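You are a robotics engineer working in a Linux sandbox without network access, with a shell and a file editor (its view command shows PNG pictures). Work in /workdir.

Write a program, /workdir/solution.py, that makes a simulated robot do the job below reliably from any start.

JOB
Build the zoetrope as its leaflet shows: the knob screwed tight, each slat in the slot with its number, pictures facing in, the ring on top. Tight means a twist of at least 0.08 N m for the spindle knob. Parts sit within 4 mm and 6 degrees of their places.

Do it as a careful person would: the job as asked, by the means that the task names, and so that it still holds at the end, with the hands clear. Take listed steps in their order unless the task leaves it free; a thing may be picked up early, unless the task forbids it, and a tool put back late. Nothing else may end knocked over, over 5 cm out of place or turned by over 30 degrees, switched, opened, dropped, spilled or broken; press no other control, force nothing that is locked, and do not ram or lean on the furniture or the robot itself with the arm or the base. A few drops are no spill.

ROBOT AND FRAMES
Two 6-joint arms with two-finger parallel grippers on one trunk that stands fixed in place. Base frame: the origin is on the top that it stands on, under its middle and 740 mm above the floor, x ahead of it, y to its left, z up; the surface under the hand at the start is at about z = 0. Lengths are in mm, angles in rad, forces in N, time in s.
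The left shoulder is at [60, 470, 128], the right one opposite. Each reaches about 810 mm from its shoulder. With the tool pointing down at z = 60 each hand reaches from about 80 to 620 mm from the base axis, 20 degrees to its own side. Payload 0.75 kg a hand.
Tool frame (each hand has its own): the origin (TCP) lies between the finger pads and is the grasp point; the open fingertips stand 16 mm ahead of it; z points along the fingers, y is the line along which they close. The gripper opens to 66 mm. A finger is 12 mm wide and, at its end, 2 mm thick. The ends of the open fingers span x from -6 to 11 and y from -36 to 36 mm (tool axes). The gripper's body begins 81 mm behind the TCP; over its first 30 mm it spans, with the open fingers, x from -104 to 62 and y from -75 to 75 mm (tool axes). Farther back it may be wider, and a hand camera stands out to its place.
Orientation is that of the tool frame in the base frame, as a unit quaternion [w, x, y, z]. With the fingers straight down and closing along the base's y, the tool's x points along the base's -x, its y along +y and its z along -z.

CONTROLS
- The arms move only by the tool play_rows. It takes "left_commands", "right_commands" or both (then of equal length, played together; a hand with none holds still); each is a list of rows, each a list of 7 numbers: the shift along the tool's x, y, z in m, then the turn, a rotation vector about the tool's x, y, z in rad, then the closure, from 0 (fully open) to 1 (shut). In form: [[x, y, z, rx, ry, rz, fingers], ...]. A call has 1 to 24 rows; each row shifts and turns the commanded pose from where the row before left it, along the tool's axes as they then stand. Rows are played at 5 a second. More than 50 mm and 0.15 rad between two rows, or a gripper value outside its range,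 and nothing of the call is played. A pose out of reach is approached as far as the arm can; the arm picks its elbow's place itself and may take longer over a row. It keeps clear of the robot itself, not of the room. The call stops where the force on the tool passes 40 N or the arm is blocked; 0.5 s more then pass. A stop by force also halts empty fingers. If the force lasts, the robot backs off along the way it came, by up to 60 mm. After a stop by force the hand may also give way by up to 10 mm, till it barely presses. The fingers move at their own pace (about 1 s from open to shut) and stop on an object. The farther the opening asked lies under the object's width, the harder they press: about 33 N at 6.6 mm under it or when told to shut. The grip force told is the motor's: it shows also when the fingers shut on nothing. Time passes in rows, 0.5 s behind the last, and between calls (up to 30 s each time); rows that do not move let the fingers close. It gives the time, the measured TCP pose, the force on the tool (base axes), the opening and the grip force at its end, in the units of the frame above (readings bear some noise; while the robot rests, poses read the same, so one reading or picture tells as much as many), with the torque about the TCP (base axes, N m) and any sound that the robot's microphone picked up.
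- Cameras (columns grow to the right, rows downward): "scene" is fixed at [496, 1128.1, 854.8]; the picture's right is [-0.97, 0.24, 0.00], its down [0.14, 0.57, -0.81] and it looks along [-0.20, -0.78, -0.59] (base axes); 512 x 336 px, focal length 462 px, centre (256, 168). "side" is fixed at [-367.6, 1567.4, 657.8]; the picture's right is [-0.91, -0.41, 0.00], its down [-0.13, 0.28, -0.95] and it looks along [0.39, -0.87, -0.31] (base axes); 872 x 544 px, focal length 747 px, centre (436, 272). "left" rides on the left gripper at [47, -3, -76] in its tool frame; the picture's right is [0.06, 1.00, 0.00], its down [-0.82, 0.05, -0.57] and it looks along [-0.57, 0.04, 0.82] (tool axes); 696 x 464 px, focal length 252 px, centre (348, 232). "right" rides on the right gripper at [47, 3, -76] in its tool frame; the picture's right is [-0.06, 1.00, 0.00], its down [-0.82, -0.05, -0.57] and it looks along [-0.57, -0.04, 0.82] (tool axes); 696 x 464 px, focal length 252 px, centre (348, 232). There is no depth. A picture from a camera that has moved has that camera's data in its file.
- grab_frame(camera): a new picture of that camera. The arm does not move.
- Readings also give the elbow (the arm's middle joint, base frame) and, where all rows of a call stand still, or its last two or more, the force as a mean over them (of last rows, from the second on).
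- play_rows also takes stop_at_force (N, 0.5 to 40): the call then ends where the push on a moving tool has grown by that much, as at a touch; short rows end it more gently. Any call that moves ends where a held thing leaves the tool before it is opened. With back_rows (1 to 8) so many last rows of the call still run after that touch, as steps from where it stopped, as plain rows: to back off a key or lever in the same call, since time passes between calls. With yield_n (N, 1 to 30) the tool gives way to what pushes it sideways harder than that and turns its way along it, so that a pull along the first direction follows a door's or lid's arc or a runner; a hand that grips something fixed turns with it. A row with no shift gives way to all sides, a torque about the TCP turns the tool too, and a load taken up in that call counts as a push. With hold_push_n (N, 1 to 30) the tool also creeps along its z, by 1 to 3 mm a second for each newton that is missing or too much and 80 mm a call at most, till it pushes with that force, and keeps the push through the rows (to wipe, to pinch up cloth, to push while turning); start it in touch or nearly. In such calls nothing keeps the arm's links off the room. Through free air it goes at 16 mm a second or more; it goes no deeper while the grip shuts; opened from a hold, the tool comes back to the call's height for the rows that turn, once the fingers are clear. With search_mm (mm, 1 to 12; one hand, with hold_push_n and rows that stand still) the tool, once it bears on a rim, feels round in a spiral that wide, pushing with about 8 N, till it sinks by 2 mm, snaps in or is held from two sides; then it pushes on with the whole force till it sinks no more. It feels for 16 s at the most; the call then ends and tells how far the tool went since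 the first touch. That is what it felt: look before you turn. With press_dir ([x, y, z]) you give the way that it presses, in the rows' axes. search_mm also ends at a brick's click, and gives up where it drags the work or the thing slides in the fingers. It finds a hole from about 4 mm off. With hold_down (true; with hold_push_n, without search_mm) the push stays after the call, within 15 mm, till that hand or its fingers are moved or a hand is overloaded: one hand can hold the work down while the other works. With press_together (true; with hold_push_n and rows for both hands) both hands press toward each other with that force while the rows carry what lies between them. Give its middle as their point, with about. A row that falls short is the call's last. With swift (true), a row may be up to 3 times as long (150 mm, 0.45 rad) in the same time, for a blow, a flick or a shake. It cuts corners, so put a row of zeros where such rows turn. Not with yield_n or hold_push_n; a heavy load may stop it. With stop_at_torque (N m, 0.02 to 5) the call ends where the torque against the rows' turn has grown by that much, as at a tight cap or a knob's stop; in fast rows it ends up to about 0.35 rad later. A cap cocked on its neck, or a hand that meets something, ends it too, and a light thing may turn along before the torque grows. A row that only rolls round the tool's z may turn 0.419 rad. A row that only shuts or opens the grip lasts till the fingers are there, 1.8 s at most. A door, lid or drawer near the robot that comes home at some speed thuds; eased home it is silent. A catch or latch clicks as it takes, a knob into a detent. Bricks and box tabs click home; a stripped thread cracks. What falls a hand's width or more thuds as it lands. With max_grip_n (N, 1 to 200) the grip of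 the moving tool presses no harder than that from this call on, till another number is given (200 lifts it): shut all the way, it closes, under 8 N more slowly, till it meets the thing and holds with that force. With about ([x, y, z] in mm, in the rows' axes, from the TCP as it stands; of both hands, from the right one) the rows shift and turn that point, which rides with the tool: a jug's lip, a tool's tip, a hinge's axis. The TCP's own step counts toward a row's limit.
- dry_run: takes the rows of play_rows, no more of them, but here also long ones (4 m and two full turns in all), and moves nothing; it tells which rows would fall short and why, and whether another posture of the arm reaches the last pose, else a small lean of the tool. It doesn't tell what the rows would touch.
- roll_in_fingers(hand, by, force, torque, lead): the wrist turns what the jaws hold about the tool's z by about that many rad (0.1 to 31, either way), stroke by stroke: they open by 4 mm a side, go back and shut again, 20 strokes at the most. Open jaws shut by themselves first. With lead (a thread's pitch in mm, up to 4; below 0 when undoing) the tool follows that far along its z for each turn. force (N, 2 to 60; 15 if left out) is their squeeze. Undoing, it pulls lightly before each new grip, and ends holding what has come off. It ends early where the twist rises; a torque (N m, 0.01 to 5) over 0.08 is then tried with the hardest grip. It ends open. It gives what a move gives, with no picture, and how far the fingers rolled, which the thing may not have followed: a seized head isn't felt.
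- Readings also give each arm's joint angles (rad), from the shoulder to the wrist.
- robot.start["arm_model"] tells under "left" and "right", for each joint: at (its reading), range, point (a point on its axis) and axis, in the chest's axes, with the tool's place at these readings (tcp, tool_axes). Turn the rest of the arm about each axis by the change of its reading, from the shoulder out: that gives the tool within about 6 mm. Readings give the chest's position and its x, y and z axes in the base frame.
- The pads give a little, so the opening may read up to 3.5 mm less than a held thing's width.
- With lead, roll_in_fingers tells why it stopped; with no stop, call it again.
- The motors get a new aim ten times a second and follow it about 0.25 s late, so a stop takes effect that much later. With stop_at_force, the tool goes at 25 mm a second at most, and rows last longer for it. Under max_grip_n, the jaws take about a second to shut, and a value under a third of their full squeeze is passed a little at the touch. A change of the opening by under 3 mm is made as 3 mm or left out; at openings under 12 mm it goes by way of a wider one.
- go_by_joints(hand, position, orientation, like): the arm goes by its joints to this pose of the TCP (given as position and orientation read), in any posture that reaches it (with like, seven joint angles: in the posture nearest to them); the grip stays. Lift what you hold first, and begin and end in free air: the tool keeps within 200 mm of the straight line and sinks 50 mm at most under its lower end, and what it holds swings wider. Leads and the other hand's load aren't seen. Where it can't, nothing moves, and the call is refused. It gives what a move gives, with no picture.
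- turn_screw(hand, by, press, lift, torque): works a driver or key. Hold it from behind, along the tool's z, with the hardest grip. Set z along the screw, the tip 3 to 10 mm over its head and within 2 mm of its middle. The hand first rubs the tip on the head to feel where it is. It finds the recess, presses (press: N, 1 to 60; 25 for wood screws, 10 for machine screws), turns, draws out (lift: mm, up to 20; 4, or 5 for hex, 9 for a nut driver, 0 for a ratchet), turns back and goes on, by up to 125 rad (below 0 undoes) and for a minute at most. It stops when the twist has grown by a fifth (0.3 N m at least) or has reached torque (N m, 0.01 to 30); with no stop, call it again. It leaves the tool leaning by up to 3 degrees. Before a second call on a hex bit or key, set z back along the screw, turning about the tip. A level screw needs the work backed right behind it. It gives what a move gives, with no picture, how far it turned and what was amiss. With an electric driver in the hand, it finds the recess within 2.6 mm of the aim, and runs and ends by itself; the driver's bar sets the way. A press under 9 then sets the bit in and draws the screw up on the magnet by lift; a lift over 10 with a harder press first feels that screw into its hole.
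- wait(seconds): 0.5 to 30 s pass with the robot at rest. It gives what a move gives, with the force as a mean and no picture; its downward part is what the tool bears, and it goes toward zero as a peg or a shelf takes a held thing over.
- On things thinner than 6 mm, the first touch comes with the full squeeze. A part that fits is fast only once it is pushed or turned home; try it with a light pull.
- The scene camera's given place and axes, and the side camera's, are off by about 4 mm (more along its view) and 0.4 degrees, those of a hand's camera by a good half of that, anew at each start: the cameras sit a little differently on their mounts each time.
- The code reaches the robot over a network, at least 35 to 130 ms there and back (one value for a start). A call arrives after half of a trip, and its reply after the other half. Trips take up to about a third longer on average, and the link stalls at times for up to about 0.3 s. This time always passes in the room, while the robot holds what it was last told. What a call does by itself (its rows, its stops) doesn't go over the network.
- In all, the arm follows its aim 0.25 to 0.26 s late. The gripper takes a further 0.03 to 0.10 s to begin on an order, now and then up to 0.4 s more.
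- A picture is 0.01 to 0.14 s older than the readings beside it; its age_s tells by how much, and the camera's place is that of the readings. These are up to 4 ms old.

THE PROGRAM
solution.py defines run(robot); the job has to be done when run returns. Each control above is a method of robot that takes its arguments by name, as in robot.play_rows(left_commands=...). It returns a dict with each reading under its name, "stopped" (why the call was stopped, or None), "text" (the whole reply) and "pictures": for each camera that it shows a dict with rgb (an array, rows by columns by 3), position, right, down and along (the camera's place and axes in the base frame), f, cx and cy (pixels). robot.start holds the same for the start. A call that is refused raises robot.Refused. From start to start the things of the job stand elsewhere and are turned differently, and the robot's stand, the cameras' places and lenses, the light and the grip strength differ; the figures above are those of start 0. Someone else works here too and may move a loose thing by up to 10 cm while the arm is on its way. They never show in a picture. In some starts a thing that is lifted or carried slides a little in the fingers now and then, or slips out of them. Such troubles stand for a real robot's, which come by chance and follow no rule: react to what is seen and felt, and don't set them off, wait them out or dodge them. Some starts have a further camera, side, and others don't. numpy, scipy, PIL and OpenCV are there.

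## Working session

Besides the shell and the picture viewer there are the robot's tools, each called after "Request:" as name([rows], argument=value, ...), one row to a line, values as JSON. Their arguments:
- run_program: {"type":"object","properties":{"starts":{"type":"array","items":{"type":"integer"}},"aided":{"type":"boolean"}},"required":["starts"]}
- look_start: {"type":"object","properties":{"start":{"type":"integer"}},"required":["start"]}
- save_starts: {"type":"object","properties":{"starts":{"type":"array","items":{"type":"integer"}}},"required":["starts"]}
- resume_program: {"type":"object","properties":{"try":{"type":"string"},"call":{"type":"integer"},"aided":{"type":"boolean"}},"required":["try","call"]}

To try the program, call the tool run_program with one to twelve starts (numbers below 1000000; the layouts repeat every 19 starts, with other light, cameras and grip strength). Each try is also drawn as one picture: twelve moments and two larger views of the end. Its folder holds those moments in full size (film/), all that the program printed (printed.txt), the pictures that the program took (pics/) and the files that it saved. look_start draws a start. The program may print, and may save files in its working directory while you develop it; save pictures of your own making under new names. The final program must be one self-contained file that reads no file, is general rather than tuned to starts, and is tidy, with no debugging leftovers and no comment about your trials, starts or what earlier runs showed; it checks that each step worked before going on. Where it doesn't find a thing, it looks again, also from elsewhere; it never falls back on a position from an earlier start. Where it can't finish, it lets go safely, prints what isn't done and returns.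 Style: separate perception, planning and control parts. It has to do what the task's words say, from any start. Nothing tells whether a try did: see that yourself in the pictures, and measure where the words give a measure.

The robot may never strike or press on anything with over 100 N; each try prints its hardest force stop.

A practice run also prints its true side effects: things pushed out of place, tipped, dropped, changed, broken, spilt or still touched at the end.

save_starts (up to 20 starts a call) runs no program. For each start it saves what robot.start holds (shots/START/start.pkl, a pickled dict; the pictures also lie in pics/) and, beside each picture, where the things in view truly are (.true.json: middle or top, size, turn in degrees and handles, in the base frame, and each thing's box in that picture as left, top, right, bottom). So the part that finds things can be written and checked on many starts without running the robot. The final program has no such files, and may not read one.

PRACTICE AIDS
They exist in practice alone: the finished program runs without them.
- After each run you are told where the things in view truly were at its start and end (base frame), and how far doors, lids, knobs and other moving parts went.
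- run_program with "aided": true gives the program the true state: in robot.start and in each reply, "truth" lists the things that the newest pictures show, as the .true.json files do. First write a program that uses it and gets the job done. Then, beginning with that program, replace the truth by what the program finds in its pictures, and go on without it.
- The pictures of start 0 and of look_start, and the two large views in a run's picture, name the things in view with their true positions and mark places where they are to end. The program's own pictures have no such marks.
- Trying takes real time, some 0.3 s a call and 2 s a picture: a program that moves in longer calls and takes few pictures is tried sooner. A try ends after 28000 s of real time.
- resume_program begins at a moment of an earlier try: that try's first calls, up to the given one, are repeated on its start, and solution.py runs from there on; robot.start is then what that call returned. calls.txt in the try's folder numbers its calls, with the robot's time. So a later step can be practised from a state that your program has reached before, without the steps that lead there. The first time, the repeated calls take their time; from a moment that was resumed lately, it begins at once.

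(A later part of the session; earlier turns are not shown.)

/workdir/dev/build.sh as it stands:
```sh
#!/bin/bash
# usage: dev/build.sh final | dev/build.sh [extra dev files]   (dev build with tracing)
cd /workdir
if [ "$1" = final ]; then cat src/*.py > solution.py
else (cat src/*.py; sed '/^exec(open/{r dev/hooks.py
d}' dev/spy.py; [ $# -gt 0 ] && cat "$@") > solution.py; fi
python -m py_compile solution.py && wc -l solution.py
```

```bash
cd /workdir; cat src/70_look.py
```

```text
# ======================================================================================
# Perception: going to look
# ======================================================================================

class Lookout:
    """Finds things with the hands' cameras and keeps the scene up to date."""

    # The right hand's places: heading from its shoulder, radius, height, lean. The left hand's mirror them.
    SURVEY = ((72, 340, 320, 10), (52, 240, 320, -10), (5, 190, 320, -5), (0, 400, 320, 10), (28, 400, 340, 22),
              (18, 290, 240, 32))
    FURTHER = ((100, 260, 300, -10), (45, 300, 260, 0), (-25, 250, 300, 0), (-12, 440, 260, 20), (12, 460, 260, 20),
               (50, 440, 300, 5))
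    STUDY = ((0, 0, 250), (35, 18, 220), (-35, -8, 220))    # swing, lean, distance
    LOOSE = {"foot": spread(0.01 * DEG, (60, 60, 0.1)), "disc": spread(np.array([5, 5, 20]) * DEG, (60, 60, 4))}
    MOVED = spread(np.array([0.7, 0.7, 20]) * DEG, (60, 60, 0.5))
    LIKELY, SURE = 0.45, 0.75       # the share of a part's outline that a picture bears out

    def __init__(self, calibration, scene, planner, mover):
        self.calibration, self.scene, self.planner, self.mover = calibration, scene, planner, mover
        self.dial_read = False

    def look_at(self, arm, point, distance, **options):
        """A view of a point, or None where the hand cannot get one."""
        tool = self.planner.viewpoint(arm, point, distance, **options)
        if tool is None:
            return None
        if not arm.load:
            arm.set_gap(FULL_GAP)
        try:
            self.mover.travel(arm, tool)
        except Trouble:
            return None
        return arm.look()

    def look_by_nearest(self, point, distance, swing):
        """A view of a point from the nearest free hand that can get one, or None."""
        views = (self.look_at(arm, point, distance, swing=swing) for arm in self.mover.nearest(point))
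        return next((view for view in views if view is not None), None)

    def sweep(self, arm, places):
        views = []
        for swing, radius, height, lean in places:
            yaw = -np.sign(arm.chain.shoulder[1]) * swing * DEG
            tool = pose(arm.chain.shoulder * (1, 1, 0) + radius * toward(yaw) + height * Z, tool_axes(yaw, lean * DEG))
            if self.planner.effort(arm, tool) < math.inf and self.planner.room(arm, other_hand=False).gap(tool) > 15:
                self.mover.travel(arm, tool)
                views.append(arm.look())
        return views

    def calibrate_mount(self, side, picture):
        """Finds how a camera sits on its hand, from the open fingers in its picture."""
        view = View(picture, self.calibration.mount(side))
        fit = fit_outline([view], lambda eye: finger_outline(FULL_GAP), pose(), spread(0.3 * DEG, 2.5), (10, 6, 3, 2, 1.5))
        self.calibration.observe_fingers(side, fit)

    def survey(self):
        """Calibrates both arms and notes where everything is."""
        views = []
        for arm in self.mover.arms:
            for places in (self.SURVEY, self.FURTHER):
                own = self.sweep(arm, places)
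                for name, view in itertools.product(("disc", "foot"), own):
                    self.sight(view, name)
                views += own
                self.note_furniture(views)
                if arm.side in self.scene.boards:
                    break
            else:
                raise Trouble(f"the {arm.side} rack is nowhere to be seen")
            if "disc" in self.scene.landmarks and self.mover.nearest(self.scene.frame("disc")[:3, 3])[0] is arm:
                self.study(arm, "disc")
            self.study(arm, "foot")
        self.note_furniture(views)
        if "disc" not in self.scene.landmarks:
            self.find("disc")
        for name in ("ring", *TUBES):
            self.scene.hints[name] = self.candidates(views, name)
            if name == "ring" and self.scene.hints[name]:
                self.scene.places[name] = pose(self.scene.hints[name][0])
        self.scene.cloths = self.cloths_in(views)

    def note_furniture(self, views):
        disc = [carry(frame, bodies(name)[0]) for name, frame in self.scene.landmarks.items() if name == "disc"]
        views = [self.calibration.refresh(view).without(disc) for view in views]
        for side, sign in zip(SIDES, (1, -1)):
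            board = spot_board([view for view in views if view.side == side] or views, sign)
            if board is not None:
                self.scene.boards[side] = board
                self.scene.places.update({(side, i): board @ place for i, place in enumerate(RACK_PLACES)})
        leaflet = spot_leaflet(views)
        if leaflet is not None:
            self.scene.places["leaflet"] = leaflet

    def study(self, arm, name, looks=STUDY):
        """Looks at a landmark from several sides, till the arm's calibration foretells the last picture."""
        for _ in range(3):
            if self.scene.frame(name) is None:
                self.find(name)
            for swing, lean, distance in looks:
                before = self.scene.frame(name)
                view = self.look_at(arm, before[:3, 3] + 20 * Z, distance, swing=swing * DEG, lean=lean * DEG)
                seen = view is not None and self.sight(view, name)
            if seen and length(self.scene.frame(name)[:3, 3] - before[:3, 3]) < 3 and self.calibration.misfit < 25:
                return
            self.calibration.distrust(arm.side)
            if not seen:
                self.find(name)
        raise Trouble(f"the {arm.side} hand's pictures of the {name} do not agree")

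    # ----- the foot and the disc

    def unhidden(self, view, name):
        """The view without what the hands hold, the other hand and the parts that are mounted on a landmark."""
        hulls = [carry(arm.load_frame, body) for arm in self.mover.arms if arm.load for body in bodies(arm.load)]
        hulls += [carry(arm.tool, hull) for arm in self.mover.arms if arm.side != view.side for hull in hand_hulls(arm.gap)]
        if name == self.scene.base and name in self.scene.landmarks:
            above = self.scene.mounted[self.scene.mounted.index(name) + 1:]
            hulls += [carry(self.scene.frame(part), body) for part in above for body in bodies(part)]
        return view.without(hulls, 3)

    def marks(self, view, name):
        """A landmark's rough pose in a view, with some of its points and their pixels; or None."""
        if name == "disc":
            return spot_disc(view, SEATS[name] if name in self.scene.mounted else BOARD_TOP)
        rough, middle = spot_foot([view]), FOOT_RIM * Z[None]
        return None if rough is None else (rough, middle, view.project(carry(rough, middle)))

    def learn(self, view, name, marks):
        """Fits a landmark near where it is expected and gives the fit to the calibration."""
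        expected = self.scene.landmarks[name]
        covariance, guesses = self.calibration.doubt(view, expected[:3, 3], name), [expected]
        if marks:
            rough, points, pixels = marks
            slots = round(wrapped(heading(expected[:3, 0]) - heading(rough[:3, 0])) / (30 * DEG))
            guesses.append(fit_points(view, points @ turn(slots * 30 * DEG * Z), pixels, expected, covariance))
        if name == "disc":
            angles = np.array([-13, -8, -3, 3, 8, 13]) * DEG
            guesses += [expected @ pose(axes=turn(angle * Z)) for angle in angles if angle ** 2 < 9 * covariance[2, 2]]
        fit = best_fit([self.unhidden(view, name)], self.scene.shape(name), expected, covariance, guesses,
                       (5, 3, 2, 1.5, 1.5))
        return fit.share > 0.72 and fit.count > 45 and self.calibration.observe(view, name, fit)

    def elsewhere(self, view, name, marks):
        """Poses that a landmark may have where it is not as expected."""
        before = self.scene.landmarks.get(name)
        places = [marks[0][:3, 3]] if marks else []
        if name == self.scene.base and "knob" in self.scene.mounted:
            places += [place for place, _ in spot_tubes([view], TUBES["knob"], lambda points: SEATS["knob"])[:3]]
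        if before is None or name not in self.scene.mounted:
            return [marks[0]] if marks else []
        return [shifted(before, (place - before[:3, 3]) * (1, 1, 0)) for place in places]

    def sight(self, view, name):
        """Learns from a landmark in a view, also where it has been moved. False where it doesn't show."""
        marks = self.marks(self.unhidden(self.calibration.refresh(view), name), name)
        before, covariance = self.scene.landmarks.get(name), self.calibration.covariance.copy()
        if before is None or not self.learn(view, name, marks):
            for guess in self.elsewhere(view, name, marks):
                self.calibration.set_landmark(name, guess, self.MOVED if name == self.scene.base == "disc" else self.LOOSE[name])
                if self.learn(view, name, marks):
                    self.dial_read &= name != "disc"
                    break
            else:
                self.calibration.covariance = covariance
                self.scene.landmarks.pop(name, None)
                if before is not None:
                    self.scene.landmarks[name] = before
                return False
        if name == "disc":
            self.heed_dial(view)
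        return True

    def heed_dial(self, view):
        """Turns the disc's frame to its numbers: by whole slots, or as read where the slots have misled."""
        angle = read_dial(self.calibration.refresh(view), self.scene.landmarks["disc"])
        if angle is not None:
            rest = wrapped(angle, 30 * DEG)
            if abs(rest) < 2.5 * DEG:
                angle -= rest
            else:
                self.calibration.loosen("disc", spread(1.5 * DEG * Z, 0))
            self.scene.landmarks["disc"] = self.scene.landmarks["disc"] @ pose(axes=turn(angle * Z))
            self.dial_read = True

    def confirm_base(self, arm, view=None):
        """Makes sure where the spindle is: from a view at hand, from a free hand or by a search. Gives the view."""
        name = self.scene.base

        def confirms(view):
            return view is not None and self.sight(view, name) and (self.dial_read or arm.load not in NUMBERS)

        if confirms(view):
            return view
        for each, (distance, swing) in itertools.product(self.mover.nearest(self.scene.axis), ((260, 0), (320, 0.6))):
            view = self.look_at(each, self.scene.frame(name)[:3, 3], distance, swing=swing,
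                                lean=30 * DEG if arm.load else 10 * DEG)
            if confirms(view):
                return view
        view = self.find(name)
        if not confirms(view):
            raise Trouble("the numbers on the disc cannot be read")
        return view

    # ----- loose parts

    def candidates(self, views, name):
        """Places at which the ring or a small part may be."""
        if name == "ring":
            return [frame[:3, 3] for frame in [spot_ring(views)] if frame is not None]
        hulls = self.scene.hulls(but=[name])
        views = [self.calibration.refresh(view).without(hulls, 3) for view in views]
        return [place for place, _ in spot_tubes(views, TUBES[name], self.scene.floor)]

    def likeliest(self, view, name):
        """How well the best match for the ring or a small part explains a close view, and its frame."""
        best = 0, None
        for place in [] if view is None else self.candidates([view], name)[:3]:
            if name == "ring":
                fit = fit_outline([view], ring_outline, pose(place), spread(4 * DEG, (6, 6, 5)), (8, 5, 3, 2, 1.5))
                best = fit.share * min(1, fit.count / 100), fit.pose
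            elif length(place - view.eye) < 280 and best[0] < self.SURE:
                best = max(best, fit_tube(view, TUBES[name], place), key=lambda option: option[0])
        return best

    def recognise(self, name, place, swing):
        """Looks at a place from close by, and again from another side if in doubt. Gives the view if the thing is there."""
        distance = 170 if name in TUBES else 260
        view = self.look_by_nearest(place + 10 * Z, distance, swing)
        if name in self.LOOSE:
            return view if view is not None and self.sight(view, name) else None
        score, frame = self.likeliest(view, name)
        if self.LIKELY < score < self.SURE:
            first, view = frame, self.look_by_nearest(frame[:3, 3], distance, swing - 1.1)
            score, frame = self.likeliest(view, name)
            if score > self.LIKELY and length(middle_of(name, frame) - middle_of(name, first)) < 5:
                score = self.SURE
        if score < self.SURE:
            return None
        self.scene.places[name] = frame
        for side, board in self.scene.boards.items():
            self.scene.boards[side] = fit_outline([view.without(self.scene.hulls())], board_outline, board,
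                                                  spread((1e-4, 1e-4, 0.5 * DEG), (3, 3, 0.1)), (8, 5, 3, 2)).pose
        return view

    def searches(self, name):
        """Lists of places to inspect, from ever wider searches."""
        hints = self.scene.hints.pop(name, [])
        yield hints
        for arm in self.mover.nearest(hints[0] if hints else 0 * Z):
            looks = [functools.partial(self.sweep, arm, places) for places in (self.SURVEY, self.FURTHER)]
            if hints:
                looks.insert(0, lambda: [self.look_at(arm, hints[0], 320, swing=swing) for swing in (0.6, -0.6)])
            for look in looks:
                views = [view for view in look() if view is not None]
                if name in self.LOOSE:
                    yield [self.scene.frame(name)[:3, 3] for view in views if self.sight(view, name)][-1:]
                elif views:
                    yield self.candidates(views, name)

    def find(self, name):
        """Looks for a thing till it is seen from close by; gives that view."""
        if name in NUMBERS:
            return self.read_racks()
        if name in self.scene.mounted:
            self.scene.hints[name] = [frame[:3, 3] for frame in [self.scene.frame(name)] if frame is not None]
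        else:
            self.scene.forget(name)
        tried = []
        for place in itertools.chain.from_iterable(self.searches(name)):
            earlier = sum(length(place - other) < 25 for other in tried)
            if earlier < 2:
                tried.append(place)
                view = self.recognise(name, place, 0.8 * earlier)
                if view is not None:
                    return view
        raise Trouble(f"the {name} is nowhere to be seen")

    def refit(self, view, name):
        """Refines a loose part's pose from just above it. False where it isn't there."""
        if name in self.LOOSE:
            return self.sight(view, name)
        expected = self.scene.frame(name)
        lying = tilt_of(expected) > 45 * DEG
        covariance = spread(np.array([0.7, 0.7, 4 if lying else 0.7]) * DEG, (2.5, 2.5, 0.6 if name in TUBES else 1))
        fit = best_fit([view], self.scene.shape(name), expected, covariance, jogged(expected, 3), (5, 3, 2, 1.5))
        if fit.share < 0.5 or fit.count < 12:
            return False
        self.scene.places[name] = fit.pose
        return True

    def read_rack(self, arm, along, distance):
        """Looks at a rack from a place along it. Gives each slat's frame and how well it matches each number."""
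        board = self.scene.boards[arm.side]
        point = carry(board, (0, along, 55))
        view = self.look_at(arm, point, distance, swing=heading(board[:3, 0]) - heading(point - arm.chain.shoulder),
                            lean=38 * DEG, row=115)
        if view is None:
            return []
        rack = fit_rack(view, board, 0)
        if rack.share < 0.6 and 1 not in self.scene.mounted:
            rack = fit_rack(view, board, 60)
        if rack.share >= 0.6:
            self.scene.boards[arm.side] = pose(rack.pose[:3, 3] * (1, 1, 0), turn(heading(rack.pose[:3, 0]) * Z))
        slats = [fit_outline([view], self.scene.shape(1), rack.pose @ place, spread(1.2 * DEG, (0.7, 0.7, 0.3))).pose
                 for place in RACK_PLACES]
        return [(slat, read_slat(view, slat)) for slat in slats]

    def read_racks(self):
        """Finds the slats that stand in the racks and reads their numbers, from more places while some are missing."""
        wanted = np.array([number for number in NUMBERS if number not in self.scene.mounted])
        frames, scores = {}, {}
        for alongs, distance in (((-60, 60), 230), ((110, 0, -110), 200)):
            for arm, along in itertools.product(self.mover.arms, alongs):
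                for i, (frame, reading) in enumerate(self.read_rack(arm, along, distance)):
                    place = arm.side, i
                    if abs(RACK_PLACES[i][1, 3] - along) < 80 or place not in frames:
                        frames[place] = frame
                    scores[place] = np.maximum(scores.get(place, 0), reading[wanted - 1])
            table, places = np.reshape(list(scores.values()), (-1, len(wanted))), list(frames.values())
            found = {int(wanted[column]): places[row] for row, column in zip(*linear_sum_assignment(table, maximize=True))
                     if table[row, column] > max(0.7, table[row].max() - 0.05)}
            if len(found) == len(wanted):
                break
        if not found:
            raise Trouble("no slat can be read in the racks")
        for name in [name for name in self.scene.places if name in NUMBERS or isinstance(name, tuple)]:
            del self.scene.places[name]
        self.scene.places.update(found)

    # ----- cloths

    def cloths_in(self, views):
        """The middles of the crumpled cloths that some views show."""
        hulls = self.scene.hulls(but=["cloth", *TUBES]) + [carry(board, BOARD) for board in self.scene.boards.values()]
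        hulls += FIXTURES + [hull + arm.chain.shoulder * (1, 1, 0) for arm in self.mover.arms for hull in ARM_BASE]
        seen, middles = [middle for view in views for middle in spot_cloths(view.without(hulls, 4))], []
        while seen:
            middles.append(np.median([each for each in seen if length(each - seen[0]) < CLOTH_RADIUS], 0))
            seen = [each for each in seen if length(each - seen[0]) >= CLOTH_RADIUS]
        return middles

    def cloth_near(self, place):
        """The middle of the cloth at a place as it shows from above, or None."""
        views = [self.look_by_nearest(place + CLOTH_HEIGHT / 2 * Z, 330, swing) for swing in (0, -0.4)]
        middles = self.cloths_in([view for view in views if view is not None])
        return next((middle for middle in middles if length(middle - place) < 1.5 * CLOTH_RADIUS), None)

    # ----- what a hand holds

    def check_load(self, arm, *others):
        """Measures how a part lies in the hand, from its own camera and any other views. Gives its own view."""
        view, name = arm.look(), arm.load
        hand = [carry(view.tool, hull) for hull in hand_hulls(arm.gap)]
        views = [view] + [self.calibration.refresh(other).without(hand, 3) for other in others]
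        start, pads = view.tool @ arm.as_taken, view.tool @ pose((PAD_MIDDLE, 0, 8))

        def play(pivot, slide):
            return spread_in(pads, np.array([0.5, pivot, 0.6]) * DEG, (slide, 0.4, 0.8 * slide), start[:3, 3])

        if name in NUMBERS:
            start = fit_points(view, *slat_tips(view, start), start, 4 * play(0.25, 4.5))
            fit = fit_outline(views, lambda eye: slat_outline(eye, 0, 66), start, play(0.4, 0.5))
        else:
            shape = self.scene.shape(name)
            if name in TUBES:
                shape = functools.partial(tube_outline, tube=TUBES[name]._replace(contrast=ANY_STEP))
            guesses = [shifted(start, pads[:3, :3] @ slide) for slide in box((0, -2.5, 2.5, -5, 5), [0], (0, 4))]
            fit = best_fit(views, shape, start, play(1.5, 2.2), [arm.load_frame, *guesses], (5, 3, 2, 1.5))
        if fit.share > 0.5:
            arm.in_hand = inverse(view.tool) @ fit.pose
        return view

    def check_slat_face(self, arm):
        """Measures from the other hand how far a slat has swung in the fingers; its own camera sees it edge-on."""
        other, start = self.mover.other(arm), arm.load_frame
        middle, pads = carry(start, SLAT_HEIGHT / 2 * Z), arm.tool @ pose((PAD_MIDDLE, 0, 8))
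        swing = 0.6 * wrapped(heading(start[:3, 0]) - heading(middle - other.chain.shoulder))
        view = self.look_at(other, middle, 200, swing=swing, lean=40 * DEG)
        if view is not None:
            view = view.without([carry(arm.tool, hull) for hull in hand_hulls(arm.gap)], 3)
            covariance = spread_in(pads, np.array([0.5, 8, 0.6]) * DEG, (4, 1, 4), start[:3, 3])
            guesses = [turned_about(pads[:3, 3], pads[:3, 1] * angle * DEG) @ shifted(start, -drop * Z)
                       for angle in range(-12, 13, 4) for drop in (0, 5)]
            fit = best_fit([view], slat_outline, start, covariance, guesses, (5, 3, 2, 1.5))
            if fit.share > 0.7:
                change = twist_between(arm.in_hand, inverse(arm.tool) @ fit.pose)
                arm.in_hand = arm.as_taken = twisted(arm.in_hand, change * (0, 1, 0, 1, 0, 1))

    # ----- what is mounted

    def fit_at_seat(self, view, name):
        seat, shape = self.scene.seat(name), self.scene.shape(name)
        if name in TUBES:
            covariance = spread(1 * DEG, (1, 1, 3))
            shape = functools.partial(tube_outline, tube=TUBES[name]._replace(contrast=ANY_STEP))
            if TUBES[name].bore:
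                view = view.without([self.scene.axis + drum(BORE, SEATS[name] + TUBES[name].height, SPINDLE_TOP, 8)])
        else:
            covariance = spread(3 * DEG, (3, 3, 5)) if name == "ring" else spread(np.array([2, 2, 1]) * DEG, (1, 1, 3))
        return best_fit([view], shape, seat, covariance, [shifted(seat, rise * Z) for rise in (0, 4, 8)], (5, 3, 2, 1.5))

    def offset_from_seat(self, first, name, allowed):
        """The shift from a part's seat to where it shows, or None. It looks from more sides while that seems too much."""
        offsets = []
        for arm, swing in [(first, None), *itertools.product((first, self.mover.other(first)), (0, 0.7, -0.7))]:
            middle = middle_of(name, self.scene.seat(name))
            view = arm.look() if swing is None else self.look_at(arm, middle, 200, swing=swing, lean=25 * DEG)
            if view is not None:
                self.sight(view, self.scene.base)
                fit = self.fit_at_seat(self.calibration.refresh(view), name)
                if fit.share > self.LIKELY and fit.count > 10:
                    offsets.append(middle_of(name, fit.pose) - middle_of(name, self.scene.seat(name)))
                    if length(offsets[-1] / allowed) < 1:
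                        return offsets[-1]
            if len(offsets) == 4:
                break
        return np.median(offsets, 0) if len(offsets) > 1 else None
```

```bash
cd /workdir; sed -n 1,300p src/80_handle.py
```

```text
# ======================================================================================
# Control: handling the parts
# ======================================================================================

def tolerance(tilt, yaw, across, height):
    return np.array([tilt * DEG, tilt * DEG, yaw * DEG, across, across, height])


class Fitter:
    """Takes parts, carries them and fits them."""

    TOUCHED = spread(np.array([0.5, 0.5, 3]) * DEG, (0.8, 0.8, 0.1))    # how far a touch may shift the disc
    STROKE = 2.55       # the wrist rolls from minus this to plus this
    TIGHT = 0.2         # N m as the wrist reads it, its own friction included
    SEATED = np.array([6, 6, 3.5])          # how far from its seat a part may show that the spindle or a slot guides
    CENTRED = np.array([3.6, 3.6, 3.0])     # the same for the ring, which has play on the slats

    def __init__(self, calibration, scene, planner, mover, lookout):
        self.calibration, self.scene, self.planner = calibration, scene, planner
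        self.mover, self.lookout = mover, lookout
        self.last_arm = None        # the one that mounted the newest part

    # ----- taking and letting go

    @staticmethod
    def descend(arm, tool):
        """Lowers the open hand to a pose. False where something keeps it higher."""
        arm.glide(arm.above(tool, 12))
        arm.settle(arm.above(tool, 12), tolerance(1.2, 2, 0.9, 2.5))
        for _ in range(3):
            left = arm.tool[2, 3] - tool[2, 3]
            if left < 1.2 or not arm.lower(left, 1 + int(left / 5), free=left > 6):
                break
        arm.relax()
        return arm.tool[2, 3] - tool[2, 3] < 4

    def close_on(self, arm, tool, width):
        """Lowers the open hand to a pose and shuts it. False, with the hand open again, where it didn't get the thing."""
        gap = arm.gap
        if self.descend(arm, tool):
            arm.set_gap(0)
            if max(width - 4.2, 0.9) < arm.gap < width + 2:
                return True
        else:
            arm.shunned.append(arm.joints)
        arm.set_gap(gap)
        self.rise(arm)
        return False

    def rise(self, arm, height=STAND_OFF):
        """Lifts the hand straight up, or by the shoulder alone where that is out of reach."""
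        if self.calibration.joints_for(arm.side, shifted(arm.tool, height * Z), 0.04) is None:
            arm.lower(-height, 6, free=True)
        else:
            arm.glide(shifted(arm.tool, height * Z), 10)

    def check_grip(self, arm):
        name = arm.load
        if arm.gap < max(grip_width(name) - 5, 0.9):
            arm.load = None
            self.scene.hints[name] = [arm.tool[:3, 3] * (1, 1, 0), *self.scene.hints.get(name, [])]
            raise Trouble(f"the {title(name)} slipped out of the hand")

    def get_clear(self, arm):
        """Frees a hand after a step has failed."""
        if not arm.load:
            arm.set_gap(min(FULL_GAP, arm.gap + 14))
        if self.planner.room(arm).gap(arm.tool) < 15:
            self.rise(arm)

    def let_go(self, arm, spare=16):
        arm.relax()
        arm.set_gap(grip_width(arm.load) + spare)
        arm.load = None

    def leave_mounted(self, arm, spare=16):
        self.last_arm = arm
        self.scene.mounted.append(arm.load)
        self.let_go(arm, spare)

    def take_hold(self, name):
        """Shuts a hand on a loose part; gives the arm, and the tool's pose in the part's frame."""
        for _ in range(6):
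            if self.scene.frame(name) is None:
                self.lookout.find(name)
            planned = self.scene.frame(name)
            if planned is None:
                raise Trouble(f"the {title(name)} is nowhere to be seen")
            arm, hold, gap = choose_grip(self.planner, name)
            arm.set_gap(gap)
            self.mover.travel(arm, shifted(planned @ hold, STAND_OFF * Z))
            if not self.lookout.refit(arm.look(), name):
                self.lookout.find(name)
                continue
            change = twist_between(planned, self.scene.frame(name))
            if length(change[3:]) > 8 or length(change[:3]) > 8 * DEG:
                continue
            if self.close_on(arm, self.scene.frame(name) @ hold, grip_width(name)):
                return arm, hold
            self.lookout.find(name)
        raise Trouble(f"the {title(name)} could not be taken")

    def pick(self, name):
        """Takes a loose part and lifts it; gives the arm that holds it."""
        for arm in self.mover.arms:
            if arm.load == name:
                return arm
        arm, hold = self.take_hold(name)
        off = twist_between(pose(), inverse(arm.tool) @ self.scene.frame(name) @ hold)
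        arm.load, arm.in_hand = name, twisted(pose(), off * (0, 1, 0, 1, 0, 1)) @ inverse(hold)    # the pads square the rest
        arm.as_taken, arm.origin = arm.in_hand, self.scene.frame(name)
        self.scene.forget(name)
        self.rise(arm, 60 if name in NUMBERS else STAND_OFF)
        self.check_grip(arm)
        return arm

    def put_down(self, arm, frame):
        """Stands the part in hand in a free place, or a slat in its rack."""
        name, tool = arm.load, frame @ inverse(arm.in_hand)
        clear, across = (RACK_BAR - BOARD_TOP + 6, 0.7) if name in NUMBERS else (8, 2)
        self.mover.travel(arm, shifted(tool, (clear + 32) * Z))
        arm.glide(shifted(tool, (clear + 2) * Z), 10)
        arm.settle(arm.above(tool, clear), tolerance(1, 2 * across, across, 2.5), arm.in_hand[:3, 3])
        self.check_grip(arm)
        arm.lower(arm.load_frame[2, 3] - frame[2, 3] + 4)
        place = arm.load_frame[:3, 3]
        frame = pose((*place[:2], self.scene.floor(place)), frame[:3, :3])
        self.let_go(arm)
        if name in self.lookout.LOOSE:
            self.calibration.set_landmark(name, frame, self.lookout.LOOSE[name] / 400)
        else:
            self.scene.places[name] = frame
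        self.rise(arm, 55)

    def put_aside(self, arm):
        if arm.load in TUBES and arm.in_hand[2, 2] > 0:
            arm.in_hand = arm.in_hand @ pose(TUBES[arm.load].height * Z, turn(math.pi * X))
        self.put_down(arm, choose_spot(self.planner, arm))

    def put_back(self, arm):
        if arm.load in NUMBERS:
            self.put_down(arm, arm.origin)
        elif arm.load == "cloth":
            self.lay_cloth(arm, arm.origin)
        elif arm.load:
            self.put_aside(arm)

    def pick_upright(self, name):
        """Takes a part with the fingers along its axis; one that needs a slanted grip is stood up first."""
        for _ in range(3):
            arm = self.pick(name)
            if arm.in_hand[2, 2] < -math.cos(10 * DEG):
                return arm
            self.put_aside(arm)
        raise Trouble(f"the {name} does not stay upright")

    def bring_foot_near(self):
        """Slides the foot, which is too heavy to carry, to where both hands reach it well."""
        if not way_to_better_site(self.planner):
            return
        arm, _ = self.take_hold("foot")
        for spot in way_to_better_site(self.planner):
            start = arm.tool
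            arm.drag(spot - self.scene.axis)
            self.scene.landmarks["foot"] = shifted(self.scene.frame("foot"), (arm.tool - start)[:3, 3] * (1, 1, 0))
        self.calibration.loosen("foot", spread(0, (3, 3, 0)))
        arm.set_gap(30)
        self.rise(arm, 65)
        self.lookout.study(arm, "foot", self.lookout.STUDY[:2])

    # ----- cloths

    def carry_cloth(self, arm, start, goal, deeper=0.0):
        """Pinches a cloth's middle, lifts it clear and lays it down at another place."""
        first, second = choose_cloth_way(self.planner, arm, start, goal)
        arm.set_gap(FULL_GAP)
        self.mover.travel(arm, shifted(first, 2 * CLOTH_HEIGHT * Z))
        arm.glide(shifted(first, -deeper * Z), 10)
        arm.set_gap(0)
        arm.load, arm.in_hand, arm.origin = "cloth", pose(), first
        self.scene.places.pop("cloth", None)
        self.rise(arm, CLOTH_HANG)
        self.lay_cloth(arm, second)

    def lay_cloth(self, arm, tool):
        self.mover.travel(arm, shifted(tool, CLOTH_HANG * Z))
        arm.glide(tool, 10)
        self.let_go(arm, FULL_GAP)
        self.rise(arm, 2 * CLOTH_HEIGHT)

    def take_cloth_off(self, home):
        """Lays a cloth on a free spot."""
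        arm = self.mover.nearest(home)[0]
        for deeper, spot in itertools.product((0, 6, 12), free_spots(self.planner, arm, CLOTH_RADIUS + 15)[:1]):
            self.carry_cloth(arm, home, spot, deeper)
            if self.lookout.cloth_near(home) is None:
                self.scene.places["cloth"] = pose(spot)
                return
        raise Trouble("the cloth cannot be taken off")

    def put_cloth_back(self, home):
        """Lays the cloth where it was, and shifts it while its middle shows too far from there."""
        arm, spot = self.mover.nearest(home)[0], self.scene.frame("cloth")[:3, 3]
        for deeper in (6, 6, 12, 12):
            self.carry_cloth(arm, spot, home, deeper)
            middle = self.lookout.cloth_near(home)
            if middle is not None:
                if length(middle - home) < 25:
                    return
                spot = middle
        raise Trouble("the cloth is not back in its place")

    # ----- the parts on the spindle

    def lower_onto_spindle(self, arm, yaw, miss):
        """Sets the part in hand on the spindle's tip. Gives the function from its height to the tool's pose."""
        def tool_at(height):
            return pose(self.scene.axis + miss + height * Z, turn(yaw * Z)) @ inverse(arm.in_hand)

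        for _ in range(4):
            before = self.scene.axis
            if length(twist_between(arm.tool, tool_at(SPINDLE_TOP + 16))[3:]) > 20:
                self.mover.travel(arm, tool_at(SPINDLE_TOP + 25))
            arm.glide(tool_at(SPINDLE_TOP + 12))
            self.check_grip(arm)
            view = self.lookout.check_load(arm)
            self.lookout.confirm_base(arm, None if arm.load == "disc" else view)
            if length(self.scene.axis - before) < 6:
                break
        arm.settle(arm.above(tool_at(SPINDLE_TOP), 6), tolerance(0.8, 4, 0.45, 2), arm.in_hand[:3, 3], 10)
        arm.lower(arm.load_frame[2, 3] - SPINDLE_TOP + (7 if arm.load == "knob" else 10), 5)
        self.check_grip(arm)
        self.calibration.loosen(self.scene.base, self.TOUCHED if self.scene.base == "disc" else spread(0, (0.6, 0.6, 0)))
        return tool_at

    @staticmethod
    def misses():
        """The shifts of the aim for one try after another."""
        return np.r_[np.zeros((2, 3)), rim(4), rim(4) @ turn(math.pi / 4 * Z) * 1.8]

    def slip_on(self, name):
        """Puts the bearing, the disc or the spacer on the spindle."""
        if "disc" not in self.scene.mounted:
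            self.bring_foot_near()
        arm = self.pick_upright(name)
        slot_one_at_work = work_seat(self.planner)[:3, :3] @ turn(30 * DEG * Z)
        _, frame = choose_placing(self.planner, arm, pose(self.scene.axis + SPINDLE_TOP * Z, slot_one_at_work),
                                  0.8 if name == "disc" else 0)
        if frame is None:
            raise Trouble("the spindle is out of reach")
        for miss in self.misses():
            tool_at = self.lower_onto_spindle(arm, heading(frame[:3, 0]), miss)
            if SPINDLE_TOP - 4.5 < arm.load_frame[2, 3] < SPINDLE_TOP - 1.5:
                arm.lower(10)
            if arm.load_frame[2, 3] > SPINDLE_TOP - 4.5 and name != "disc":
                arm.feel_round(3)
            if arm.load_frame[2, 3] < SPINDLE_TOP - 4.5:
                break
            self.rise(arm, 14)
        else:
            raise Trouble(f"the {name} does not go onto the spindle")
        arm.glide(tool_at(SEATS[name] - 3), 6, free=False)
        if name == "disc":
            frame = pose(self.scene.axis + SEATS[name] * Z, turn(heading(arm.load_frame[:3, 0]) * Z))
            self.calibration.set_landmark(name, frame, spread(np.array([1, 1, 8]) * DEG, (1.5, 1.5, 0.3)))
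        self.leave_mounted(arm)
        arm.glide(tool_at(SPINDLE_TOP + 25))

    def check_disc(self):
        """Has both hands measure the disc in its place, which also readies them for the work on it."""
        self.lookout.study(self.last_arm, "disc", self.lookout.STUDY[:2])
        self.lookout.study(self.mover.other(self.last_arm), "disc")

    def check_seat(self, name):
        """Looks whether a part that was let go sits in its place; one that doesn't counts as loose again."""
        allowed = self.CENTRED if name == "ring" else self.SEATED
        offset = self.lookout.offset_from_seat(self.last_arm, name, allowed)
        if offset is None or length(offset / allowed) > 1:
            self.scene.mounted.remove(name)
            self.scene.hints[name] = [self.scene.axis]
            if offset is not None and name != "knob":
                self.scene.places[name] = shifted(self.scene.seat(name), offset)
            raise Trouble(f"the {title(name)} does not sit in its place")

    def start_knob(self):
        """Turns the knob onto the thread, and pulls to feel that it has taken."""
        arm = self.pick_upright("knob")
        facing = heading(self.scene.axis - arm.chain.shoulder)
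        yaw = heading((pose(axes=tool_axes(facing + self.STROKE)) @ arm.in_hand)[:3, 0])
        for miss in self.misses():
            self.lower_onto_spindle(arm, yaw, miss)
            arm.roll(self.STROKE - arm.aim[5], 0.3)
            resting = arm.tool[2, 3]
            arm.relax()
            arm.lower(-6, 2)
            risen = arm.tool[2, 3] - resting
            self.check_grip(arm)
            if risen < 2.5:
```

```bash
cd /workdir; sed -n 301,470p src/80_handle.py; cat src/90_job.py
```

```text
                break
            self.rise(arm, 14)
            arm.roll(-self.STROKE - arm.aim[5])
        else:
            raise Trouble("the knob does not take the thread")
        arm.lower(4, 1)
        self.leave_mounted(arm)

    def tighten_knob(self):
        """Turns the knob stroke by stroke till the wrist feels it tight."""
        arm, height, wide = self.last_arm, SEATS["knob"] + FINGER_TIP + 2.5, grip_width("knob") + 16
        for _ in range(14):
            arm.set_gap(wide)
            if length(arm.tool[:3, 3] - self.scene.axis - height * Z) > 15:
                self.lookout.confirm_base(arm)
                axes = tool_axes(heading(self.scene.axis - arm.chain.shoulder))
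                self.mover.travel(arm, pose(self.scene.axis + (height + STAND_OFF) * Z, axes))
                arm.set_gap(wide)
            arm.roll(-self.STROKE - arm.aim[5])
            self.calibration.loosen("disc", self.TOUCHED)
            self.lookout.sight(arm.look(), "disc")
            axes = turn_onto(arm.tool[:3, 2], -Z) @ arm.tool[:3, :3]
            arm.settle(pose(self.scene.axis + height * Z, axes), tolerance(0.8, 6, 0.7, 1.5))
            arm.set_gap(0)
            if arm.gap < grip_width("knob") - 5:
                self.scene.mounted.remove("knob")
                raise Trouble("the knob is not on the spindle")
            arm.lower(3, 1)
            if not arm.roll(self.STROKE - arm.aim[5], 0.22, stop_at_torque=0.12) or abs(arm.moment[2]) > 0.12:
                for _ in range(12):
                    arm.roll(0.04)
                    if abs(arm.moment[2]) > self.TIGHT:
                        arm.set_gap(wide)
                        arm.relax()
                        self.rise(arm)
                        self.calibration.loosen("disc", spread(np.array([0.5, 0.5, 20]) * DEG, (1.5, 1.5, 0.1)))
                        return
        raise Trouble("the knob does not get tight")

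    # ----- the slats

    def swing_round(self, arm, angle):
        """Carries the hand round the spindle, and with it the disc that it has hold of."""
        count = 1 + int(abs(angle) / (5 * DEG))
        turns = [turned_about(self.scene.axis, angle * (i + 1) / count * Z) for i in range(count)]
        start = arm.tool
        arm.follow([arm.joints_for(each @ start) for each in turns], 12, free=False)
        angle = wrapped(heading(arm.tool[:3, 3] - self.scene.axis) - heading(start[:3, 3] - self.scene.axis))
        self.scene.turn_disc(angle)
        self.calibration.loosen("disc", self.TOUCHED)

    def bring_slot_round(self, number):
        """Turns the disc, by its rim or by a slat, till a slot is near the work place."""
        for _ in range(6):
            angle = turn_to_work(self.planner, number)
            if abs(angle) < 20 * DEG and self.lookout.dial_read:
                return
            if abs(angle) >= 20 * DEG:
                angle = float(np.clip(angle, -1.7, 1.7))
                (arm, hold, gap), width = choose_turning(self.planner, angle)
                arm.set_gap(gap)
                self.mover.travel(arm, shifted(self.scene.frame("disc") @ hold, STAND_OFF * Z))
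                before = self.scene.frame("disc")
                seen = self.lookout.sight(arm.look(), "disc")
                if seen and length(twist_between(before, self.scene.frame("disc")) * (0, 0, 60, 1, 1, 1)) < 8 \
                        and self.close_on(arm, self.scene.frame("disc") @ hold, width):
                    self.swing_round(arm, angle)
                    arm.relax()
                    arm.set_gap(gap)
                    self.rise(arm)
            self.lookout.confirm_base(self.mover.nearest(self.scene.axis)[0])
        raise Trouble(f"slot {number} does not come round")

    def insert_slat(self, number):
        self.bring_slot_round(number)
        arm = self.pick(number)

        def mouth():
            frame = self.scene.frame("disc") @ slot_frame(number)
            return pose(frame[:3, 3], turn(heading(frame[:3, 0]) * Z))

        def tool_at(height, out=0.0, along=0.0):
            return mouth() @ pose((out, along, height)) @ inverse(arm.in_hand)

        def depth():
            return mouth()[2, 3] - arm.load_frame[2, 3]

        for attempt, (out, along, _) in enumerate(self.misses() * (1, 1.6, 0)):
            if attempt in (2, 6):
                self.rise(arm, 80)
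                self.lookout.check_slat_face(arm)
                self.mover.park(self.mover.other(arm))
            for _ in range(4):
                before = mouth()
                if length(twist_between(arm.tool, tool_at(10, 10))[3:]) > 20:
                    self.mover.travel(arm, max((tool_at(14, away) for away in (35, 28, 21)), key=self.planner.room(arm).gap))
                arm.glide(tool_at(10, 21))
                self.check_grip(arm)
                self.lookout.confirm_base(arm, self.lookout.check_load(arm))
                if length(mouth()[:3, 3] - before[:3, 3]) < 6:
                    break
            arm.glide(tool_at(7, out, along), 10)
            arm.settle(arm.above(tool_at(0, out, along), 5), tolerance(1, 1.2, 0.6, 2.2), arm.in_hand[:3, 3])
            arm.lower(9 - depth(), 4)
            self.calibration.loosen("disc", self.TOUCHED)
            self.check_grip(arm)
            if depth() > 3:
                arm.lower(SLOT_DEPTH + 6 - depth())
                if depth() > SLOT_DEPTH - 3:
                    break
            self.rise(arm, depth() + 10)
        else:
            raise Trouble(f"slat {number} does not go into its slot")
        if number + 1 in NUMBERS:
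            arm.relax()
            self.swing_round(arm, np.clip(turn_to_work(self.planner, number + 1), -0.9, 0.9))
            arm.lower(4, 1)
        self.leave_mounted(arm, 14)
        self.rise(arm)

    # ----- the ring

    def lay_ring(self):
        arm = self.pick("ring")
        tops = SEATS["disc"] + RIM_TOP - SLOT_DEPTH + SLAT_HEIGHT
        _, frame = choose_placing(self.planner, arm, self.scene.seat("ring"))
        if frame is None:
            raise Trouble("the drum is out of reach")

        def tool_at(height, miss=0):
            return pose(self.scene.axis + miss + height * Z, frame[:3, :3]) @ inverse(arm.in_hand)

        for miss in self.misses() * 2:
            for _ in range(4):
                before = self.scene.axis
                if length(twist_between(arm.tool, tool_at(tops + 15))[3:]) > 20:
                    self.mover.travel(arm, tool_at(tops + 28))
                self.check_grip(arm)
                self.lookout.check_load(arm, self.lookout.confirm_base(arm))
                if length(self.scene.axis - before) < 6:
                    break
            arm.glide(tool_at(tops + 8, miss), 10)
            arm.settle(arm.above(tool_at(tops - 4, miss), 10), tolerance(0.7, 4, 0.8, 2.5), arm.in_hand[:3, 3])
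            arm.lower(arm.load_frame[2, 3] - SEATS["ring"] + 5, 6)
            self.calibration.loosen("disc", self.TOUCHED)
            if arm.load_frame[2, 3] < SEATS["ring"] + 4:
                break
            self.rise(arm, 20)
        else:
            raise Trouble("the ring does not go over the slats")
        self.leave_mounted(arm, 14)
        self.rise(arm)

    def centre_ring(self):
        """Pushes the ring to the middle by closing the fingers loosely round its wall; a firm grip would swing it."""
        for _ in range(4):
            offset = self.lookout.offset_from_seat(self.last_arm, "ring", 0.6 * self.CENTRED)
            if offset is None or length(offset / self.CENTRED) < 0.6 or offset[2] > self.CENTRED[2]:
                return
            arm, hold, gap = choose_centring(self.planner, offset * (1, 1, 0))
            self.last_arm, tool = arm, self.scene.seat("ring") @ hold
            arm.set_gap(gap)
            self.mover.travel(arm, shifted(tool, STAND_OFF * Z))
            if self.descend(arm, tool):
                arm.set_gap(grip_width("ring"))
                arm.set_gap(gap)
            self.rise(arm)


# ======================================================================================
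# The job
# ======================================================================================

class Job:
    """The leaflet's steps in their order, each tried again after a mishap."""

    ORDER = ("bearing", "disc", "spacer", "knob", *NUMBERS, "ring")
    TRIES = 3

    def __init__(self, robot):
        start = robot.start
        chest = pose(start["chest position"], np.array(start["chest axes"]).T)
        self.robot, self.mishaps, self.done = robot, (Trouble, robot.Refused, ValueError), []
        self.calibration = Calibration({side: Chain(start["arm_model"][side], chest) for side in SIDES})
        self.arms = [Arm(robot, side, self.calibration) for side in SIDES]
        self.scene = Scene(self.calibration)
        self.planner = Planner(self.scene, self.arms)
        self.mover = Mover(self.planner)
        self.lookout = Lookout(self.calibration, self.scene, self.planner, self.mover)
        self.fitter = Fitter(self.calibration, self.scene, self.planner, self.mover, self.lookout)

    def prepare(self):
        self.lookout.survey()
        self.lookout.read_racks()
        self.lookout.find("ring")
        for name in TUBES:
            with contextlib.suppress(Trouble):
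                self.lookout.find(name)
        for place in self.scene.cloths:
            if self.under(place, 1.6 * CLOTH_RADIUS):
                home = self.lookout.cloth_near(place)
                if home is not None and self.under(home, CLOTH_RADIUS):
                    self.uncover(home)
        for name in TUBES:
            if name not in self.scene.places:
                raise Trouble(f"the {name} is nowhere to be seen")

    def under(self, place, radius):
        """The small parts that lie this near a place, or are not found and so may."""
        return [name for name in TUBES
                if name not in self.scene.places or length(self.scene.frame(name)[:3, 3] - place) < radius]

    def uncover(self, home):
        """Takes a cloth off, stands the small parts that lay under or beside it in the open, and lays it back."""
        self.fitter.take_cloth_off(home)
        for name in self.under(home, 2 * CLOTH_RADIUS):
            self.scene.hints.setdefault(name, [home])
            with contextlib.suppress(Trouble):
                self.lookout.find(name)
                self.attempt(lambda: self.fitter.put_aside(self.fitter.pick(name)))
        try:
            self.fitter.put_cloth_back(home)
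        except Trouble as trouble:
            print(f"Not done: {trouble}.")

    def mount(self, name):
        """Puts a part on, unless an earlier try got that far; then secures it and checks it."""
        if name not in self.scene.mounted:
            if name in NUMBERS:
                self.fitter.insert_slat(name)
            elif name == "knob":
                self.fitter.start_knob()
            elif name == "ring":
                self.fitter.lay_ring()
            else:
                self.fitter.slip_on(name)
        if name == "knob":
            self.fitter.tighten_knob()
        elif name == "ring":
            self.fitter.centre_ring()
        if name == "disc":
            self.fitter.check_disc()
        else:
            self.fitter.check_seat(name)

    def attempt(self, step, *arguments):
        for tries_left in reversed(range(self.TRIES)):
            try:
                return step(*arguments)
            except self.mishaps:
                for arm in self.arms:
                    with contextlib.suppress(*self.mishaps):
                        self.fitter.get_clear(arm)
                if not tries_left:
                    raise

    def build(self):
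        for side in SIDES:
            self.lookout.calibrate_mount(side, self.robot.start["pictures"][side])
        self.attempt(self.prepare)
        for name in self.ORDER:
            self.attempt(self.mount, name)
            self.done.append(name)

    def withdraw(self):
        """Puts down what is still held and takes both hands clear."""
        for step, arm in itertools.product((self.fitter.put_back, self.mover.park), self.arms):
            with contextlib.suppress(*self.mishaps):
                self.attempt(step, arm)


def run(robot):
    job = Job(robot)
    try:
        job.build()
        print("The zoetrope is built.")
    except job.mishaps as trouble:
        undone = [title(name) for name in job.ORDER if name not in job.done]
        print(f"Stopped: {trouble}. Not done: {', '.join(undone)}.")
    finally:
        job.withdraw()
```

```bash
cd /workdir
dev/build.sh; cat dev/sum.sh
```

```text
2846 solution.py
#!/bin/bash
for d in /workdir/runs/$1_start*; do echo "== $(basename $d)"; grep -E "TROUBLE|CRASH|ValueError|Refused|END|STOPPED" $d/out.txt | grep -v "torque grew" | sed 's/(the readings are.*//; s/  */ /g' | cut -c1-${2:-190} | tail -${3:-7}; done
```

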